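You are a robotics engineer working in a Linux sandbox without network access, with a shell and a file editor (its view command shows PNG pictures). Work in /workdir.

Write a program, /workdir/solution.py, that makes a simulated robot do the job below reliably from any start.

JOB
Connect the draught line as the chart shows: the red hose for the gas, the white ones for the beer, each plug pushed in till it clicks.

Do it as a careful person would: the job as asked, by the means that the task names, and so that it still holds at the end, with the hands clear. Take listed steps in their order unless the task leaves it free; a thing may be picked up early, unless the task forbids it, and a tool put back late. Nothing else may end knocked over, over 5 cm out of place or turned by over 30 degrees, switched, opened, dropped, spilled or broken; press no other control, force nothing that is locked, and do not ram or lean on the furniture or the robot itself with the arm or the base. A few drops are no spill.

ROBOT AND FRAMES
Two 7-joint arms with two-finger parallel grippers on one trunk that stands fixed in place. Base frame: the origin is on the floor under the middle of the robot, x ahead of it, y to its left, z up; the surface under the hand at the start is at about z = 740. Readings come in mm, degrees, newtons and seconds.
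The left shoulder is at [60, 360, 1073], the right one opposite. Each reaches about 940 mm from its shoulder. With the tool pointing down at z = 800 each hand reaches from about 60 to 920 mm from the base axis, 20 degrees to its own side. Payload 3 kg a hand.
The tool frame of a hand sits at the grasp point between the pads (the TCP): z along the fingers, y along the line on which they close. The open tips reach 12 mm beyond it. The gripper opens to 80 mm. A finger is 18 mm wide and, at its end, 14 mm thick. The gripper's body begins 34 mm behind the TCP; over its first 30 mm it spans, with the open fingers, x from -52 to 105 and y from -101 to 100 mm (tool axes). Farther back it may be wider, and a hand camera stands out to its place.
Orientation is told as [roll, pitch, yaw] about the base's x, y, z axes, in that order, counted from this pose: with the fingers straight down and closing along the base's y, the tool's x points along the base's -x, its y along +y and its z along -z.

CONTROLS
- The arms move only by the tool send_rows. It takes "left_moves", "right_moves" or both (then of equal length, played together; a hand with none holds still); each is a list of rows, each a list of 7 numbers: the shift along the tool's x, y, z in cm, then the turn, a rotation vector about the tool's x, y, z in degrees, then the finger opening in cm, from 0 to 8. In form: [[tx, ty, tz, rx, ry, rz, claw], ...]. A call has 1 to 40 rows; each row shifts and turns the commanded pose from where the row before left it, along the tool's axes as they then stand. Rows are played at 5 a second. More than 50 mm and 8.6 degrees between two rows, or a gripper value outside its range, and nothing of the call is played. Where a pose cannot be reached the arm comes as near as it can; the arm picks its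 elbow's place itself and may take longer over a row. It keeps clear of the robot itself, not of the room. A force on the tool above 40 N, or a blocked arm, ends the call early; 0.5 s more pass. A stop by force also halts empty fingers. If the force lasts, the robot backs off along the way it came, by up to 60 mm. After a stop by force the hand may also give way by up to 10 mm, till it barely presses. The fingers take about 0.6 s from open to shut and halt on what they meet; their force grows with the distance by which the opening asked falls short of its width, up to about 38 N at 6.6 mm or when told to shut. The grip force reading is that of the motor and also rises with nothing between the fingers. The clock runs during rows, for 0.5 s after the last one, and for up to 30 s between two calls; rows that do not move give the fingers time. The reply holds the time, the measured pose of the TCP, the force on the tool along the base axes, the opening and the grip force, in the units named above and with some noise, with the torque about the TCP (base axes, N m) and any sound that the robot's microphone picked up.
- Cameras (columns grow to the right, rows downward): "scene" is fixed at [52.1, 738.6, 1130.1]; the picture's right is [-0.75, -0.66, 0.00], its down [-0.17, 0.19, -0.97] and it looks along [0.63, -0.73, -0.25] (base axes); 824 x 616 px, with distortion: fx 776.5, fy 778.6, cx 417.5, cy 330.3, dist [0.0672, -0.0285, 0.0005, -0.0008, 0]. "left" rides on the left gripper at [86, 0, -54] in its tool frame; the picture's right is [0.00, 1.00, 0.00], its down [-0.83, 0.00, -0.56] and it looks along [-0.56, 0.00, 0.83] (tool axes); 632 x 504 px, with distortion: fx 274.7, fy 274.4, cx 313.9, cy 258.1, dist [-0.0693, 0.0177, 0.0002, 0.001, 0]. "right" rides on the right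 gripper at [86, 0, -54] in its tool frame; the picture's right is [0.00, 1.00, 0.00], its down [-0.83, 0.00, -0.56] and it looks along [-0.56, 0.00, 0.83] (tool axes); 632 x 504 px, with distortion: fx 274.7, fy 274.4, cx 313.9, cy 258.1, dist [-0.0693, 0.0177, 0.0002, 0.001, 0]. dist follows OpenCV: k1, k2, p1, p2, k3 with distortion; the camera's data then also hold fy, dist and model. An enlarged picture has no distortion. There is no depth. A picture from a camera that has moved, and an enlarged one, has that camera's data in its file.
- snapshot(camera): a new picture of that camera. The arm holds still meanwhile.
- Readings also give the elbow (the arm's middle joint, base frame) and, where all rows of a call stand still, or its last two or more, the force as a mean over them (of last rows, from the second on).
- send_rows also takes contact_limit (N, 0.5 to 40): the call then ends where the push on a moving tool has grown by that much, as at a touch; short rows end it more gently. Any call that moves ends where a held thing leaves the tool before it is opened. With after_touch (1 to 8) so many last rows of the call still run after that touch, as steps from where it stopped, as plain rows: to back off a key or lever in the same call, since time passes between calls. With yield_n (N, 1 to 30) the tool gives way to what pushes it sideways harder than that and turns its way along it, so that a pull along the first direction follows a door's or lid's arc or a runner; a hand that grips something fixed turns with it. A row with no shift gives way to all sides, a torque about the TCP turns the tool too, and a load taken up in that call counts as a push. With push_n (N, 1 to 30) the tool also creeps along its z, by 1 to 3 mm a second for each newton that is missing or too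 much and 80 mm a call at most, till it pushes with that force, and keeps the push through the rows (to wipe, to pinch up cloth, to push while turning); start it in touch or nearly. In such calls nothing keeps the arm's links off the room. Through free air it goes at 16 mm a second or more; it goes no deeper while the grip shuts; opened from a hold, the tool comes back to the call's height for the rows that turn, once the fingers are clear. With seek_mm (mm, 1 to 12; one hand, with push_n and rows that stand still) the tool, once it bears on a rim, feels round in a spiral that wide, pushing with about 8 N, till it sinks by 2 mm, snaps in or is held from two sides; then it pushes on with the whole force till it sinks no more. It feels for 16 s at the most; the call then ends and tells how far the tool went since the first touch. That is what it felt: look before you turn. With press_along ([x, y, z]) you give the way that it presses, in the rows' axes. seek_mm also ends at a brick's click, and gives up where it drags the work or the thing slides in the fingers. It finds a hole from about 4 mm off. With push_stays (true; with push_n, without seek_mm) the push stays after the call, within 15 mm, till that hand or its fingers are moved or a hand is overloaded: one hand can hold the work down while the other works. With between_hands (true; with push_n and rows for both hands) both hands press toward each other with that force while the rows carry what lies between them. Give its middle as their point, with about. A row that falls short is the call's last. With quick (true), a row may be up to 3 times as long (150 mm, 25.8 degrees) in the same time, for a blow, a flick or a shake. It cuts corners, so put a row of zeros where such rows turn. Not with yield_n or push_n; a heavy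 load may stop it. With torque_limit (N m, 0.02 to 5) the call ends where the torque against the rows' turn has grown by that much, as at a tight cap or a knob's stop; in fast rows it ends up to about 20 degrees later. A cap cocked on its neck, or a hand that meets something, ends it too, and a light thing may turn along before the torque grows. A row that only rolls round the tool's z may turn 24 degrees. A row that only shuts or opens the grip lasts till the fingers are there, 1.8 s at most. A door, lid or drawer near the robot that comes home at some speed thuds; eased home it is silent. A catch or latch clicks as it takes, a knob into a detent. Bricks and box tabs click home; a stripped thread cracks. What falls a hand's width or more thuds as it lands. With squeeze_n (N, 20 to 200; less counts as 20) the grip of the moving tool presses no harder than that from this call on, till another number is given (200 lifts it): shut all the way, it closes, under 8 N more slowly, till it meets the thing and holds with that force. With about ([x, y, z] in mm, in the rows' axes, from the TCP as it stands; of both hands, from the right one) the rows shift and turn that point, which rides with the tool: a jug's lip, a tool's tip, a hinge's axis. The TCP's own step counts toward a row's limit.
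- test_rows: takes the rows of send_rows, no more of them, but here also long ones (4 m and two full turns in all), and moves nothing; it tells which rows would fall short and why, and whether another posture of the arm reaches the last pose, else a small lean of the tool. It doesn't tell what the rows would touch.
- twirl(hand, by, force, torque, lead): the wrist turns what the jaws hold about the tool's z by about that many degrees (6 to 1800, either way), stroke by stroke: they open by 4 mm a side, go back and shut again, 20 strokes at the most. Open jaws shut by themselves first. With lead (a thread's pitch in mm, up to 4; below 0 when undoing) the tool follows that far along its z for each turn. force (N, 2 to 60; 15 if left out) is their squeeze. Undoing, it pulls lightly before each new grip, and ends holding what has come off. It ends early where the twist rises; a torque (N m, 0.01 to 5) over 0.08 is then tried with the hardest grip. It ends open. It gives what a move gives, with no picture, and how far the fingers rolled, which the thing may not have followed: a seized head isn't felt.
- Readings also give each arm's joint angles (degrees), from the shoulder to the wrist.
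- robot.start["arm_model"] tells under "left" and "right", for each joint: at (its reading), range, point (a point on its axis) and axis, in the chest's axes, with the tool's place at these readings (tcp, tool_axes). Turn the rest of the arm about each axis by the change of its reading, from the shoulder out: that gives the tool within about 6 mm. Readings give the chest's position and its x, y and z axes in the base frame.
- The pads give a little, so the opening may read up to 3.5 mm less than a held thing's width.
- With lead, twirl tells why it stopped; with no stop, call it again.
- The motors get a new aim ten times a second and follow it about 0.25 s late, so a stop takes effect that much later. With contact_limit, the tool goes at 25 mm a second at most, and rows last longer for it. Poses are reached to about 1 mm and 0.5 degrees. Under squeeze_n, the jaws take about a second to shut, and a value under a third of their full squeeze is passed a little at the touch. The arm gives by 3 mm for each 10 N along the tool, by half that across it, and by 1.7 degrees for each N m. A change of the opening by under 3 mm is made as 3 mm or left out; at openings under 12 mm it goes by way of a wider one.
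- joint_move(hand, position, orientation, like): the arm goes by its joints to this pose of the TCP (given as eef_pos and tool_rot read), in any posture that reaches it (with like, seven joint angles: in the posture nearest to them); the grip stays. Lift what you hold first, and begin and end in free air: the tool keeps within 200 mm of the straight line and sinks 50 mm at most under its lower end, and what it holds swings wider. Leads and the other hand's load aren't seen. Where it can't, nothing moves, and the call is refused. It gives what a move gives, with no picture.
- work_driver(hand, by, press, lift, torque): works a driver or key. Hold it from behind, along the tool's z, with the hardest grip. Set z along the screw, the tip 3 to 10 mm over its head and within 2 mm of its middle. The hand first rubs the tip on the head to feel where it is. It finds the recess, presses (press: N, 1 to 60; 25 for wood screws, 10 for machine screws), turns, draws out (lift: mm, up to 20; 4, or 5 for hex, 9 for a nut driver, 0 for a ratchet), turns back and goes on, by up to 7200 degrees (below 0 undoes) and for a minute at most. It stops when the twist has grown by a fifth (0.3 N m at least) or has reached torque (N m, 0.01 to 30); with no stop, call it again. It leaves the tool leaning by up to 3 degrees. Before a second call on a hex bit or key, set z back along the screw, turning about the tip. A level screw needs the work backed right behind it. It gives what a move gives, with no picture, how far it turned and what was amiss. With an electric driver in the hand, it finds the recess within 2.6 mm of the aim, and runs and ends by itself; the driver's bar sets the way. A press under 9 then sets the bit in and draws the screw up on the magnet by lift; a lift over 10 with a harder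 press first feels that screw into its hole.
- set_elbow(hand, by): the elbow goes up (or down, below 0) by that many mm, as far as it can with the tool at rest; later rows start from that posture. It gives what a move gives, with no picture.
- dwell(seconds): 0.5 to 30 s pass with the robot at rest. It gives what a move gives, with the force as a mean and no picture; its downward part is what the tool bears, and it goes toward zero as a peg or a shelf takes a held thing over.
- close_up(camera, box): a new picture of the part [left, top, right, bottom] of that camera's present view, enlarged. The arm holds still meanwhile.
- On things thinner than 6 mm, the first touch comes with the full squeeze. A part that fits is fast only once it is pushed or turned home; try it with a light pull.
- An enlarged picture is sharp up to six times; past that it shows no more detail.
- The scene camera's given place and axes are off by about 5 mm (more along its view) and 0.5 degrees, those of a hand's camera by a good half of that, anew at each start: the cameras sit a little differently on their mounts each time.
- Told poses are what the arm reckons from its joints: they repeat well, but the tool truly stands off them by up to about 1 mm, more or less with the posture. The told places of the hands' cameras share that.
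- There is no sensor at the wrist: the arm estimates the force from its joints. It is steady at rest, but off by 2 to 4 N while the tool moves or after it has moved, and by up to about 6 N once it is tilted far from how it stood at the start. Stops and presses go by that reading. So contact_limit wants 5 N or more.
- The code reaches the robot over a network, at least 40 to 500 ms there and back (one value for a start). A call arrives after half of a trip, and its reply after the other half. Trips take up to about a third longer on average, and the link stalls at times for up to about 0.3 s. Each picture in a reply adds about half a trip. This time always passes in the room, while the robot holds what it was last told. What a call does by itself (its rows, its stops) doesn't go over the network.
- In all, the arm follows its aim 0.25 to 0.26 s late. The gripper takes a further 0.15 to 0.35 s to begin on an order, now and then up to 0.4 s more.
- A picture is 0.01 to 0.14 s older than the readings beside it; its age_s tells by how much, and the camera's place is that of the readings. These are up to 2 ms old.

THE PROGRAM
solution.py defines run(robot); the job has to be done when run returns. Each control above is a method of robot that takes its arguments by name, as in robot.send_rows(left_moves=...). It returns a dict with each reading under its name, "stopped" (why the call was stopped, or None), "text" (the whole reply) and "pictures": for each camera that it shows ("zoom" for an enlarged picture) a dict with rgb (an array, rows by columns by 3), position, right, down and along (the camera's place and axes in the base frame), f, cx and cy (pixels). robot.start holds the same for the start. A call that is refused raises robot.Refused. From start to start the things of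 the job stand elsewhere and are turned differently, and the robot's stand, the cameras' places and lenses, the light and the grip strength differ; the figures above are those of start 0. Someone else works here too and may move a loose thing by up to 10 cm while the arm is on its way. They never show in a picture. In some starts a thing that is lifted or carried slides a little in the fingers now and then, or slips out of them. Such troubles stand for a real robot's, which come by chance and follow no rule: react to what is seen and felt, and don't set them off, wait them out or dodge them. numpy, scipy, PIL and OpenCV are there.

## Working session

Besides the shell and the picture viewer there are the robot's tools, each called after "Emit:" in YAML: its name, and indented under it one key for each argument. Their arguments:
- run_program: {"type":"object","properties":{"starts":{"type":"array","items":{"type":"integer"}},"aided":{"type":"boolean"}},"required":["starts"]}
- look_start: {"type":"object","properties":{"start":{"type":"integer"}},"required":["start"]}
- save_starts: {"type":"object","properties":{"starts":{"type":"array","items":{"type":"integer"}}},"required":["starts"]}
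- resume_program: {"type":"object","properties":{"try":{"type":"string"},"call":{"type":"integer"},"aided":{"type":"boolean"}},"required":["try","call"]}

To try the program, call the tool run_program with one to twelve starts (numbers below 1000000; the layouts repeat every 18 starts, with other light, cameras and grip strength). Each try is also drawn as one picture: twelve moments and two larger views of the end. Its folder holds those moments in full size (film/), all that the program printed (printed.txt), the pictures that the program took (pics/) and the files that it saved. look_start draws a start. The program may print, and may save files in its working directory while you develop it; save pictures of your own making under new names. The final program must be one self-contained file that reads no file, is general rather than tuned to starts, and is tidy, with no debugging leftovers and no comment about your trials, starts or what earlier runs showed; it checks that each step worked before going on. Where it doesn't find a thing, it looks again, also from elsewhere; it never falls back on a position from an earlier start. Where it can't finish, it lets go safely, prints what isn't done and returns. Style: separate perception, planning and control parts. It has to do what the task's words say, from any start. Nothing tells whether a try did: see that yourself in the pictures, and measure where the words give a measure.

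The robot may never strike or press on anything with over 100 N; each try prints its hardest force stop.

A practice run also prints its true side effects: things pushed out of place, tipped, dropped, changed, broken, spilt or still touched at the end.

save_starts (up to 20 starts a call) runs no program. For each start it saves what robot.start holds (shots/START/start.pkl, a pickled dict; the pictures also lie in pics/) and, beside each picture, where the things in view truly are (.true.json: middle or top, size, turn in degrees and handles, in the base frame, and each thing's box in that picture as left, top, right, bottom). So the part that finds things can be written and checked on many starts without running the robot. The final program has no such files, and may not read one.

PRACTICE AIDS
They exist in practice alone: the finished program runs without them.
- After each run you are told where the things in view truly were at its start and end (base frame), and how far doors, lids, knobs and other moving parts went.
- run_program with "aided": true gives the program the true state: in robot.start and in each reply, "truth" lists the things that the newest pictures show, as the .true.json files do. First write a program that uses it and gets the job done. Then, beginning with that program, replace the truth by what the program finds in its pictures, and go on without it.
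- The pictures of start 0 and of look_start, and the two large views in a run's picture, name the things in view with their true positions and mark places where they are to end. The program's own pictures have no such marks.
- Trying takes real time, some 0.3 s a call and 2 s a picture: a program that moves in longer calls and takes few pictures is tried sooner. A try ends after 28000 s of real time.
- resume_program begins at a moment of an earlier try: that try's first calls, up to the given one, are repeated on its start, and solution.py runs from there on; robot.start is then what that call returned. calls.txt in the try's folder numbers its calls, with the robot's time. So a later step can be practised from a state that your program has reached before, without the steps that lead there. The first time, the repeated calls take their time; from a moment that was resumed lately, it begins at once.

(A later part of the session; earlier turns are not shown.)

View /workdir/runs/072_start229/film.png

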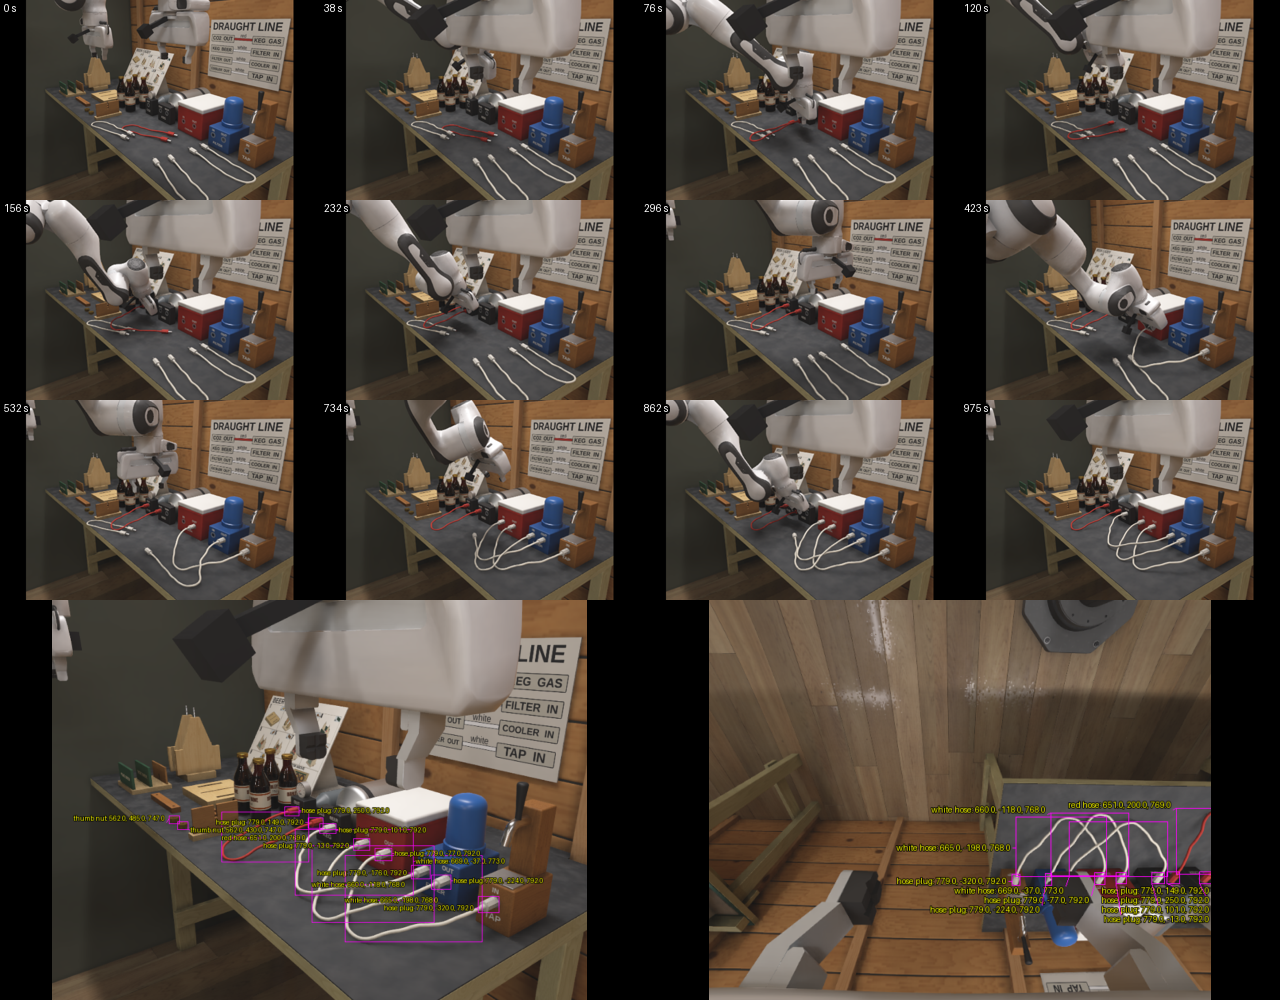

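Emit:
run_program:
  starts: [216,217,218,219,220,221,240,241,242,243,244,245]

```text
start 216: the program ran to its end; ended at 627 s after 283 calls; force stops 1, the hardest at 40 N; side effects: none; picture: runs/073_start216/film.png
truly, at the start (base frame, mm): red hose middle [642.0, 176.0, 744.0]; hose plug middle [573.0, 66.0, 748.0], turned -22.0 degrees; hose plug middle [622.0, 40.0, 748.0], turned -19.0 degrees; white hose middle [482.0, 223.0, 744.0]; hose plug middle [448.0, 93.0, 748.0], turned 1.0 degrees; hose plug middle [504.0, 90.0, 748.0], turned 1.0 degrees; white hose middle [599.0, -208.0, 744.0]; hose plug middle [579.0, -75.0, 748.0], turned 0.0 degrees; hose plug middle [635.0, -79.0, 748.0], turned 0.0 degrees; white hose middle [491.0, -154.0, 744.0]; hose plug middle [476.0, -20.0, 748.0], turned -2.0 degrees; hose plug middle [532.0, -26.0, 748.0], turned -2.0 degrees; stubby bottle middle [647.0, 407.0, 824.0], turned -15.0 degrees; notched divider middle [515.0, 395.0, 780.0], turned 0.0 degrees; stubby bottle middle [733.0, 407.0, 824.0], turned -65.0 degrees; stubby bottle middle [647.0, 493.0, 824.0], turned -40.0 degrees
truly, at the end (base frame, mm): red hose middle [552.0, 239.0, 769.0]; hose plug middle [679.0, 199.0, 792.0], turned -86.0 degrees; hose plug middle [679.0, 300.0, 792.0], turned -89.0 degrees; white hose middle [569.0, 13.0, 774.0]; hose plug middle [679.0, -126.0, 792.0], turned -69.0 degrees; hose plug middle [679.0, 151.0, 792.0], turned -103.0 degrees; white hose middle [565.0, -148.0, 768.0]; hose plug middle [679.0, -27.0, 792.0], turned -99.0 degrees; hose plug middle [679.0, -270.0, 792.0], turned 13.0 degrees; white hose middle [560.0, -68.0, 769.0]; hose plug middle [679.0, 37.0,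 792.0], turned -88.0 degrees; hose plug middle [679.0, -174.0, 792.0], turned -140.0 degrees; thumb nut middle [462.0, 480.0, 747.0], turned -90.0 degrees; notched divider middle [515.0, 395.0, 780.0], turned 0.0 degrees; thumb nut middle [462.0, 535.0, 747.0], turned -90.0 degrees; locking peg middle [517.0, 496.0, 749.0], turned -90.0 degrees
All four lines are connected.

start 217: the program ran to its end; ended at 740 s after 295 calls; force stops 0; side effects: none; picture: runs/073_start217/film.png
truly, at the start (base frame, mm): red hose middle [579.0, 228.0, 744.0]; hose plug middle [540.0, 99.0, 748.0], turned -2.0 degrees; hose plug middle [596.0, 94.0, 748.0], turned -1.0 degrees; white hose middle [449.0, 239.0, 744.0]; hose plug middle [424.0, 115.0, 748.0], turned -8.0 degrees; hose plug middle [480.0, 107.0, 748.0], turned -6.0 degrees; white hose middle [588.0, -121.0, 744.0]; hose plug middle [514.0, -18.0, 748.0], turned 40.0 degrees; hose plug middle [560.0, 14.0, 748.0], turned 43.0 degrees; white hose middle [382.0, -263.0, 744.0]; hose plug middle [429.0, -137.0, 748.0], turned -30.0 degrees; hose plug middle [476.0, -167.0, 748.0], turned -29.0 degrees; stubby bottle middle [597.0, 357.0, 824.0], turned -15.0 degrees; stubby bottle middle [683.0, 357.0, 824.0], turned -65.0 degrees; notched divider middle [465.0, 345.0, 780.0], turned 0.0 degrees; stubby bottle middle [597.0, 443.0, 824.0], turned -40.0 degrees
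truly, at the end (base frame, mm): red hose middle [501.0, 201.0, 770.0]; hose plug middle [629.0, 149.0, 792.0], turned -91.0 degrees; hose plug middle [629.0, 250.0, 792.0], turned -89.0 degrees; white hose middle [518.0, -42.0, 774.0]; hose plug middle [629.0, -176.0, 792.0], turned -91.0 degrees; hose plug middle [629.0, 101.0, 792.0], turned 176.0 degrees; white hose middle [515.0, -190.0, 772.0]; hose plug middle [629.0, -77.0, 792.0], turned -79.0 degrees; hose plug middle [629.0, -320.0, 792.0], turned 84.0 degrees; white hose middle [510.0, -118.0, 768.0]; hose plug middle [629.0, -13.0, 792.0], turned -83.0 degrees; hose plug middle [629.0, -224.0, 792.0], turned 81.0 degrees; thumb nut middle [412.0, 485.0, 747.0], turned -90.0 degrees; thumb nut middle [412.0, 430.0, 747.0], turned -90.0 degrees; notched divider middle [465.0, 345.0, 780.0], turned 0.0 degrees; locking peg middle [467.0, 446.0, 749.0], turned -90.0 degrees
All four lines are connected.

start 218: the program ran to its end; ended at 1018 s after 447 calls; force stops 0; side effects: none; picture: runs/073_start218/film.png
truly, at the start (base frame, mm): red hose middle [576.0, 358.0, 744.0]; hose plug middle [570.0, 230.0, 748.0], turned 23.0 degrees; hose plug middle [622.0, 250.0, 748.0], turned 20.0 degrees; white hose middle [442.0, 266.0, 744.0]; hose plug middle [447.0, 132.0, 748.0], turned 18.0 degrees; hose plug middle [501.0, 145.0, 748.0], turned 18.0 degrees; white hose middle [513.0, -42.0, 744.0]; hose plug middle [562.0, 84.0, 748.0], turned -28.0 degrees; hose plug middle [610.0, 51.0, 748.0], turned -28.0 degrees; white hose middle [471.0, -85.0, 746.0]; hose plug middle [439.0, 44.0, 748.0], turned 1.0 degrees; hose plug middle [500.0, 47.0, 749.0], turned -23.0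 degrees; notched divider middle [515.0, 445.0, 780.0], turned 0.0 degrees; stubby bottle middle [647.0, 457.0, 824.0], turned -15.0 degrees; stubby bottle middle [647.0, 543.0, 824.0], turned -40.0 degrees; thumb nut middle [462.0, 530.0, 747.0], turned -90.0 degrees
truly, at the end (base frame, mm): red hose middle [560.0, 319.0, 776.0]; hose plug middle [679.0, 249.0, 792.0], turned -137.0 degrees; hose plug middle [679.0, 350.0, 792.0], turned -90.0 degrees; white hose middle [569.0, 63.0, 774.0]; hose plug middle [679.0, -76.0, 792.0], turned -70.0 degrees; hose plug middle [679.0, 201.0, 792.0], turned -117.0 degrees; white hose middle [560.0, -17.0, 769.0]; hose plug middle [679.0, 87.0, 792.0], turned -112.0 degrees; hose plug middle [679.0, -124.0, 792.0], turned 85.0 degrees; white hose middle [565.0, -98.0, 768.0]; hose plug middle [679.0, 23.0, 792.0], turned -87.0 degrees; hose plug middle [679.0, -220.0, 792.0], turned 63.0 degrees; notched divider middle [515.0, 445.0, 780.0], turned 0.0 degrees; thumb nut middle [462.0, 530.0, 747.0], turned -90.0 degrees; locking peg middle [517.0, 546.0, 749.0], turned -90.0 degrees; stubby bottle middle [647.0, 457.0, 824.0], turned -15.0 degrees
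Trying anew: the plug does not click
All four lines are connected.

start 219: the program ran to its end; ended at 959 s after 380 calls; force stops 1, the hardest at 40 N; side effects: none; picture: runs/073_start219/film.png
truly, at the start (base frame, mm): red hose middle [577.0, 343.0, 744.0]; hose plug middle [609.0, 213.0, 748.0], turned 30.0 degrees; hose plug middle [659.0, 236.0, 748.0], turned 32.0 degrees; white hose middle [609.0, 254.0, 752.0]; hose plug middle [521.0, 153.0, 748.0], turned -17.0 degrees; hose plug middle [572.0, 128.0, 748.0], turned -30.0 degrees; white hose middle [697.0, -199.0, 744.0]; hose plug middle [662.0, -70.0, 748.0], turned 7.0 degrees; hose plug middle [717.0, -67.0, 748.0], turned 7.0 degrees; white hose middle [561.0, -106.0, 744.0]; hose plug middle [493.0, 10.0, 748.0], turned 22.0 degrees; hose plug middle [547.0, 27.0, 748.0], turned 22.0 degrees; notched divider middle [565.0, 445.0, 780.0], turned 0.0 degrees; stubby bottle middle [697.0, 457.0, 824.0], turned -15.0 degrees; thumb nut middle [512.0, 530.0, 747.0], turned -90.0 degrees; locking peg middle [567.0, 546.0, 749.0], turned -90.0 degrees
truly, at the end (base frame, mm): red hose middle [601.0, 301.0, 770.0]; hose plug middle [729.0, 249.0, 792.0], turned -93.0 degrees; hose plug middle [729.0, 350.0, 792.0], turned -90.0 degrees; white hose middle [617.0, 65.0, 777.0]; hose plug middle [729.0, -76.0, 792.0], turned -93.0 degrees; hose plug middle [729.0, 201.0, 792.0], turned -174.0 degrees; white hose middle [615.0, -98.0, 768.0]; hose plug middle [729.0, 23.0, 792.0], turned -51.0 degrees; hose plug middle [729.0, -220.0, 792.0], turned 37.0 degrees; white hose middle [610.0, -18.0, 769.0]; hose plug middle [729.0, 87.0, 792.0], turned -82.0 degrees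; hose plug middle [729.0, -124.0, 792.0], turned -63.0 degrees; notched divider middle [565.0, 445.0, 780.0], turned 0.0 degrees; thumb nut middle [512.0, 530.0, 747.0], turned -90.0 degrees; locking peg middle [567.0, 546.0, 749.0], turned -90.0 degrees
Trying anew: the hose has caught on something or slipped
Connected, but a plug may not be all the way home: CO2 OUT to KEG GAS
All four lines are connected.

start 220: the program ran to its end; ended at 644 s after 296 calls; force stops 1, the hardest at 40 N; side effects: none; picture: runs/073_start220/film.png
truly, at the start (base frame, mm): red hose middle [580.0, 205.0, 744.0]; hose plug middle [598.0, 72.0, 748.0], turned 23.0 degrees; hose plug middle [651.0, 91.0, 748.0], turned 23.0 degrees; white hose middle [484.0, 150.0, 744.0]; hose plug middle [457.0, 18.0, 748.0], turned 4.0 degrees; hose plug middle [513.0, 18.0, 748.0], turned 4.0 degrees; white hose middle [655.0, -266.0, 744.0]; hose plug middle [603.0, -156.0, 748.0], turned 36.0 degrees; hose plug middle [652.0, -128.0, 748.0], turned 38.0 degrees; white hose middle [506.0, -193.0, 744.0]; hose plug middle [447.0, -72.0, 748.0], turned 18.0 degrees; hose plug middle [501.0, -59.0, 748.0], turned 18.0 degrees; notched divider middle [515.0, 345.0, 780.0], turned 0.0 degrees; stubby bottle middle [647.0, 357.0, 824.0], turned -15.0 degrees; stubby bottle middle [647.0, 443.0, 824.0], turned -40.0 degrees; stubby bottle middle [733.0, 357.0, 824.0], turned -65.0 degrees
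truly, at the end (base frame, mm): red hose middle [551.0, 200.0, 770.0]; hose plug middle [679.0, 149.0, 792.0], turned -92.0 degrees; hose plug middle [679.0, 250.0, 792.0], turned -89.0 degrees; white hose middle [568.0, -37.0, 776.0]; hose plug middle [679.0, -176.0, 792.0], turned -88.0 degrees; hose plug middle [679.0, 101.0, 792.0], turned -95.0 degrees; white hose middle [566.0, -199.0, 770.0]; hose plug middle [679.0, -78.0, 792.0], turned -11.0 degrees; hose plug middle [679.0, -320.0, 792.0], turned -38.0 degrees; white hose middle [560.0, -118.0, 771.0]; hose plug middle [679.0, -13.0, 792.0], turned -92.0 degrees; hose plug middle [679.0, -224.0, 792.0], turned -71.0 degrees; notched divider middle [515.0, 345.0, 780.0], turned 0.0 degrees; locking peg middle [517.0, 446.0, 749.0], turned -90.0 degrees; locking peg middle [565.0, 462.0, 749.0], turned -90.0 degrees; stubby bottle middle [647.0, 443.0, 824.0], turned -40.0 degrees
All four lines are connected.

start 221: the program ran to its end; ended at 776 s after 325 calls; force stops 0; side effects: none; picture: runs/073_start221/film.png
truly, at the start (base frame, mm): red hose middle [718.0, 320.0, 744.0]; hose plug middle [655.0, 202.0, 748.0], turned -13.0 degrees; hose plug middle [708.0, 186.0, 748.0], turned -13.0 degrees; white hose middle [557.0, 283.0, 744.0]; hose plug middle [547.0, 149.0, 748.0], turned 11.0 degrees; hose plug middle [603.0, 156.0, 748.0], turned 12.0 degrees; white hose middle [670.0, -151.0, 746.0]; hose plug middle [693.0, -15.0, 749.0], turned -169.0 degrees; hose plug middle [765.0, -53.0, 748.0], turned 137.0 degrees; white hose middle [634.0, -71.0, 744.0]; hose plug middle [564.0, 47.0, 748.0], turned 22.0 degrees; hose plug middle [633.0, 64.0, 748.0],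 turned 18.0 degrees; notched divider middle [615.0, 495.0, 780.0], turned 0.0 degrees; stubby bottle middle [747.0, 507.0, 824.0], turned -15.0 degrees; thumb nut middle [562.0, 580.0, 747.0], turned -90.0 degrees; locking peg middle [617.0, 596.0, 749.0], turned -90.0 degrees
truly, at the end (base frame, mm): red hose middle [651.0, 351.0, 771.0]; hose plug middle [779.0, 299.0, 792.0], turned -89.0 degrees; hose plug middle [779.0, 400.0, 792.0], turned -89.0 degrees; white hose middle [669.0, 113.0, 774.0]; hose plug middle [779.0, -26.0, 792.0], turned -78.0 degrees; hose plug middle [779.0, 251.0, 792.0], turned 127.0 degrees; white hose middle [665.0, -48.0, 768.0]; hose plug middle [779.0, 73.0, 792.0], turned 91.0 degrees; hose plug middle [779.0, -170.0, 792.0], turned -121.0 degrees; white hose middle [660.0, 32.0, 769.0]; hose plug middle [779.0, 137.0, 792.0], turned -89.0 degrees; hose plug middle [779.0, -74.0, 792.0], turned 64.0 degrees; notched divider middle [615.0, 495.0, 780.0], turned 0.0 degrees
All four lines are connected.

start 240: the program ran to its end; ended at 1057 s after 444 calls; force stops 0; side effects: none; picture: runs/073_start240/film.png
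truly, at the start (base frame, mm): red hose middle [481.0, 192.0, 744.0]; hose plug middle [532.0, 68.0, 748.0], turned 38.0 degrees; hose plug middle [578.0, 100.0, 748.0], turned 39.0 degrees; white hose middle [477.0, 340.0, 745.0]; hose plug middle [469.0, 219.0, 748.0], turned -92.0 degrees; hose plug middle [534.0, 215.0, 748.0], turned -6.0 degrees; white hose middle [604.0, -114.0, 744.0]; hose plug middle [550.0, -4.0, 748.0], turned 35.0 degrees; hose plug middle [599.0, 24.0, 748.0], turned 37.0 degrees; white hose middle [439.0, -168.0, 744.0]; hose plug middle [383.0, -45.0, 748.0], turned 16.0 degrees; hose plug middle [438.0, -34.0, 748.0], turned 16.0 degrees; notched divider middle [465.0, 445.0, 780.0], turned 0.0 degrees; stubby bottle middle [597.0, 457.0, 824.0], turned -15.0 degrees; stubby bottle middle [683.0, 457.0, 824.0], turned -65.0 degrees; stubby bottle middle [597.0, 543.0, 824.0], turned -40.0 degrees
truly, at the end (base frame, mm): red hose middle [501.0, 300.0, 769.0]; hose plug middle [629.0, 249.0, 792.0], turned -93.0 degrees; hose plug middle [629.0, 350.0, 792.0], turned -90.0 degrees; white hose middle [520.0, 56.0, 773.0]; hose plug middle [629.0, -76.0, 792.0], turned -95.0 degrees; hose plug middle [629.0, 201.0, 792.0], turned -124.0 degrees; white hose middle [516.0, -88.0, 768.0]; hose plug middle [629.0, 22.0, 792.0], turned -85.0 degrees; hose plug middle [629.0, -220.0, 792.0], turned 39.0 degrees; white hose middle [510.0, -18.0, 768.0]; hose plug middle [629.0, 87.0, 792.0], turned -85.0 degrees; hose plug middle [629.0, -124.0, 792.0], turned -71.0 degrees; notched divider middle [465.0, 445.0, 780.0], turned 0.0 degrees; thumb nut middle [412.0, 530.0, 747.0], turned -90.0 degrees; thumb nut middle [412.0, 585.0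, 747.0], turned -90.0 degrees; locking peg middle [467.0, 546.0, 749.0], turned -90.0 degrees
Trying anew: the hose has caught on something or slipped
Trying anew: the plug does not click
All four lines are connected.

start 241: the program ran to its end; ended at 643 s after 301 calls; force stops 1, the hardest at 40 N; side effects: none; picture: runs/073_start241/film.png
truly, at the start (base frame, mm): red hose middle [679.0, 256.0, 744.0]; hose plug middle [653.0, 124.0, 748.0], turned 4.0 degrees; hose plug middle [709.0, 125.0, 748.0], turned 4.0 degrees; white hose middle [488.0, 384.0, 744.0]; hose plug middle [513.0, 252.0, 748.0], turned 27.0 degrees; hose plug middle [565.0, 273.0, 748.0], turned 27.0 degrees; white hose middle [598.0, -89.0, 747.0]; hose plug middle [624.0, 42.0, 749.0], turned -157.0 degrees; hose plug middle [667.0, 25.0, 748.0], turned 158.0 degrees; white hose middle [543.0, -95.0, 744.0]; hose plug middle [518.0, 37.0, 748.0], turned 7.0 degrees; hose plug middle [561.0, 35.0, 748.0], turned 12.0 degrees; notched divider middle [565.0, 495.0, 780.0], turned 0.0 degrees; stubby bottle middle [697.0, 507.0, 824.0], turned -15.0 degrees; thumb nut middle [512.0, 580.0, 747.0], turned -90.0 degrees; locking peg middle [567.0, 596.0, 749.0], turned -90.0 degrees
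truly, at the end (base frame, mm): red hose middle [601.0, 350.0, 770.0]; hose plug middle [730.0, 299.0, 792.0], turned -91.0 degrees; hose plug middle [729.0, 400.0, 792.0], turned -90.0 degrees; white hose middle [619.0, 113.0, 774.0]; hose plug middle [729.0, -26.0, 792.0], turned -98.0 degrees; hose plug middle [729.0, 251.0, 792.0], turned 88.0 degrees; white hose middle [615.0, -48.0, 768.0]; hose plug middle [729.0, 73.0, 792.0], turned -171.0 degrees; hose plug middle [729.0, -170.0, 792.0], turned -87.0 degrees; white hose middle [610.0, 32.0, 768.0]; hose plug middle [729.0, 137.0, 792.0], turned -76.0 degrees; hose plug middle [729.0, -74.0, 792.0], turned 80.0 degrees; notched divider middle [565.0, 495.0, 780.0], turned 0.0 degrees; thumb nut middle [512.0, 580.0, 747.0], turned -90.0 degrees; thumb nut middle [512.0, 635.0, 747.0], turned -90.0 degrees; locking peg middle [567.0, 596.0, 749.0], turned -90.0 degrees
All four lines are connected.

start 242: the program ran to its end; ended at 791 s after 332 calls; force stops 0; side effects: none; picture: runs/073_start242/film.png
truly, at the start (base frame, mm): red hose middle [601.0, 175.0, 744.0]; hose plug middle [621.0, 43.0, 748.0], turned 24.0 degrees; hose plug middle [673.0, 62.0, 748.0], turned 24.0 degrees; white hose middle [490.0, 173.0, 744.0]; hose plug middle [500.0, 39.0, 748.0], turned 20.0 degrees; hose plug middle [554.0, 54.0, 748.0], turned 20.0 degrees; white hose middle [672.0, -203.0, 744.0]; hose plug middle [655.0, -69.0, 748.0], turned -1.0 degrees; hose plug middle [711.0, -74.0, 748.0], turned -1.0 degrees; white hose middle [577.0, -169.0, 744.0]; hose plug middle [550.0, -37.0, 748.0], turned 4.0 degrees; hose plug middle [606.0, -38.0, 748.0], turned 3.0 degrees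; notched divider middle [565.0, 345.0, 780.0], turned 0.0 degrees; stubby bottle middle [697.0, 357.0, 824.0], turned -15.0 degrees; stubby bottle middle [783.0, 357.0, 824.0], turned -65.0 degrees; stubby bottle middle [697.0, 443.0, 824.0], turned -40.0 degrees
truly, at the end (base frame, mm): red hose middle [601.0, 200.0, 770.0]; hose plug middle [729.0, 149.0, 792.0], turned -93.0 degrees; hose plug middle [729.0, 250.0, 792.0], turned -90.0 degrees; white hose middle [619.0, -37.0, 774.0]; hose plug middle [729.0, -176.0, 792.0], turned 88.0 degrees; hose plug middle [729.0, 101.0, 792.0], turned -135.0 degrees; white hose middle [615.0, -198.0, 768.0]; hose plug middle [729.0, -77.0, 792.0], turned 42.0 degrees; hose plug middle [729.0, -320.0, 792.0], turned 72.0 degrees; white hose middle [610.0, -118.0, 769.0]; hose plug middle [729.0, -13.0, 792.0], turned -37.0 degrees; hose plug middle [729.0, -224.0, 792.0], turned -62.0 degrees; thumb nut middle [512.0, 485.0, 747.0], turned -90.0 degrees; thumb nut middle [512.0, 430.0, 747.0], turned -90.0 degrees; notched divider middle [565.0, 345.0, 780.0], turned 0.0 degrees; locking peg middle [567.0, 446.0, 749.0], turned -90.0 degrees
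All four lines are connected.

start 243: the program ran to its end; ended at 778 s after 340 calls; force stops 1, the hardest at 44 N; side effects: none; picture: runs/073_start243/film.png
truly, at the start (base frame, mm): red hose middle [713.0, 257.0, 744.0]; hose plug middle [669.0, 131.0, 748.0], turned -4.0 degrees; hose plug middle [725.0, 124.0, 748.0], turned -4.0 degrees; white hose middle [549.0, 247.0, 744.0]; hose plug middle [563.0, 113.0, 748.0], turned 22.0 degrees; hose plug middle [616.0, 131.0, 748.0], turned 22.0 degrees; white hose middle [760.0, -205.0, 744.0]; hose plug middle [718.0, -98.0, 748.0], turned 41.0 degrees; hose plug middle [763.0, -66.0, 748.0], turned 39.0 degrees; white hose middle [566.0, -158.0, 744.0]; hose plug middle [556.0, -24.0, 748.0], turned -4.0 degrees; hose plug middle [611.0, -32.0, 748.0], turned -4.0 degrees; notched divider middle [615.0, 395.0, 780.0], turned 0.0 degrees; stubby bottle middle [747.0, 407.0, 824.0], turned -15.0 degrees; stubby bottle middle [833.0, 407.0, 824.0], turned -65.0 degrees; stubby bottle middle [747.0, 493.0, 824.0], turned -40.0 degrees
truly, at the end (base frame, mm): red hose middle [651.0, 250.0, 770.0]; hose plug middle [779.0, 199.0, 792.0], turned -89.0 degrees; hose plug middle [779.0, 300.0, 792.0], turned -90.0 degrees; white hose middle [669.0, 13.0, 773.0]; hose plug middle [779.0, -126.0, 792.0], turned 102.0 degrees; hose plug middle [779.0, 151.0, 792.0], turned 91.0 degrees; white hose middle [669.0, -131.0, 769.0]; hose plug middle [779.0, -27.0, 792.0], turned 90.0 degrees; hose plug middle [779.0, -270.0, 792.0], turned 96.0 degrees; white hose middle [660.0, -68.0, 768.0]; hose plug middle [779.0, 37.0, 792.0], turned -63.0 degrees; hose plug middle [779.0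, -174.0, 792.0], turned -40.0 degrees; thumb nut middle [562.0, 480.0, 747.0], turned -90.0 degrees; thumb nut middle [562.0, 535.0, 747.0], turned -90.0 degrees; notched divider middle [615.0, 395.0, 780.0], turned 0.0 degrees
All four lines are connected.

start 244: the program ran to its end; ended at 750 s after 324 calls; force stops 1, the hardest at 40 N; side effects: none; picture: runs/073_start244/film.png
truly, at the start (base frame, mm): red hose middle [722.0, 279.0, 744.0]; hose plug middle [672.0, 154.0, 748.0], turned -6.0 degrees; hose plug middle [728.0, 145.0, 748.0], turned -6.0 degrees; white hose middle [600.0, 247.0, 744.0]; hose plug middle [542.0, 125.0, 748.0], turned -10.0 degrees; hose plug middle [596.0, 112.0, 748.0], turned -9.0 degrees; white hose middle [685.0, -181.0, 747.0]; hose plug middle [724.0, -52.0, 749.0], turned -40.0 degrees; hose plug middle [766.0, -77.0, 749.0], turned -53.0 degrees; white hose middle [684.0, -136.0, 746.0]; hose plug middle [576.0, -55.0, 749.0], turned -49.0 degrees; hose plug middle [623.0, -16.0, 748.0], turned 49.0 degrees; notched divider middle [615.0, 445.0, 780.0], turned 0.0 degrees; stubby bottle middle [747.0, 457.0, 824.0], turned -15.0 degrees; thumb nut middle [562.0, 530.0, 747.0], turned -90.0 degrees; locking peg middle [617.0, 546.0, 749.0], turned -90.0 degrees
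truly, at the end (base frame, mm): red hose middle [651.0, 300.0, 770.0]; hose plug middle [779.0, 249.0, 792.0], turned -91.0 degrees; hose plug middle [779.0, 350.0, 792.0], turned -90.0 degrees; white hose middle [669.0, 63.0, 774.0]; hose plug middle [779.0, -76.0, 792.0], turned -92.0 degrees; hose plug middle [779.0, 201.0, 792.0], turned -112.0 degrees; white hose middle [665.0, -98.0, 768.0]; hose plug middle [779.0, 23.0, 792.0], turned -21.0 degrees; hose plug middle [779.0, -220.0, 792.0], turned 60.0 degrees; white hose middle [660.0, -18.0, 768.0]; hose plug middle [779.0, 87.0, 792.0], turned 35.0 degrees; hose plug middle [779.0, -124.0, 792.0], turned 88.0 degrees; thumb nut middle [562.0, 530.0, 747.0], turned -90.0 degrees; notched divider middle [615.0, 445.0, 780.0], turned 0.0 degrees; thumb nut middle [562.0, 585.0, 747.0], turned -90.0 degrees
All four lines are connected.

start 245: the program ran to its end; ended at 946 s after 422 calls; force stops 0; side effects: none; picture: runs/073_start245/film.png
truly, at the start (base frame, mm): red hose middle [664.0, 126.0, 751.0]; hose plug middle [654.0, -8.0, 748.0], turned 14.0 degrees; hose plug middle [709.0, 0.0, 748.0], turned 21.0 degrees; white hose middle [680.0, 252.0, 744.0]; hose plug middle [575.0, 169.0, 748.0], turned -36.0 degrees; hose plug middle [617.0, 133.0, 748.0], turned -28.0 degrees; white hose middle [684.0, -228.0, 744.0]; hose plug middle [660.0, -99.0, 748.0], turned 3.0 degrees; hose plug middle [707.0, -94.0, 748.0], turned 6.0 degrees; white hose middle [583.0, -285.0, 745.0]; hose plug middle [549.0, -166.0, 751.0], turned -62.0 degrees; hose plug middle [581.0, -153.0, 748.0], turned 168.0 degrees; notched divider middle [615.0, 345.0, 780.0], turned 0.0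 degrees; stubby bottle middle [751.0, 366.0, 824.0], turned -17.0 degrees; stubby bottle middle [747.0, 443.0, 824.0], turned -40.0 degrees; thumb nut middle [562.0, 430.0, 747.0], turned -90.0 degrees
truly, at the end (base frame, mm): red hose middle [651.0, 200.0, 772.0]; hose plug middle [779.0, 149.0, 792.0], turned -90.0 degrees; hose plug middle [779.0, 250.0, 792.0], turned -90.0 degrees; white hose middle [659.0, -118.0, 769.0]; hose plug middle [779.0, -224.0, 792.0], turned 87.0 degrees; hose plug middle [779.0, -13.0, 792.0], turned 99.0 degrees; white hose middle [665.0, -198.0, 768.0]; hose plug middle [779.0, -77.0, 792.0], turned -61.0 degrees; hose plug middle [779.0, -320.0, 792.0], turned -24.0 degrees; white hose middle [670.0, -38.0, 778.0]; hose plug middle [779.0, -176.0, 792.0], turned 108.0 degrees; hose plug middle [779.0, 101.0, 792.0], turned 92.0 degrees; thumb nut middle [562.0, 485.0, 747.0], turned -90.0 degrees; thumb nut middle [562.0, 430.0, 747.0], turned -90.0 degrees
Trying anew: the hose has caught on something or slipped
All four lines are connected.
```

```bash
cd /workdir && cp solution.py old/final_candidate_2.py && md5sum solution.py
```

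```text
db048135fe17874cb927141fcd46b7a1  solution.py
```

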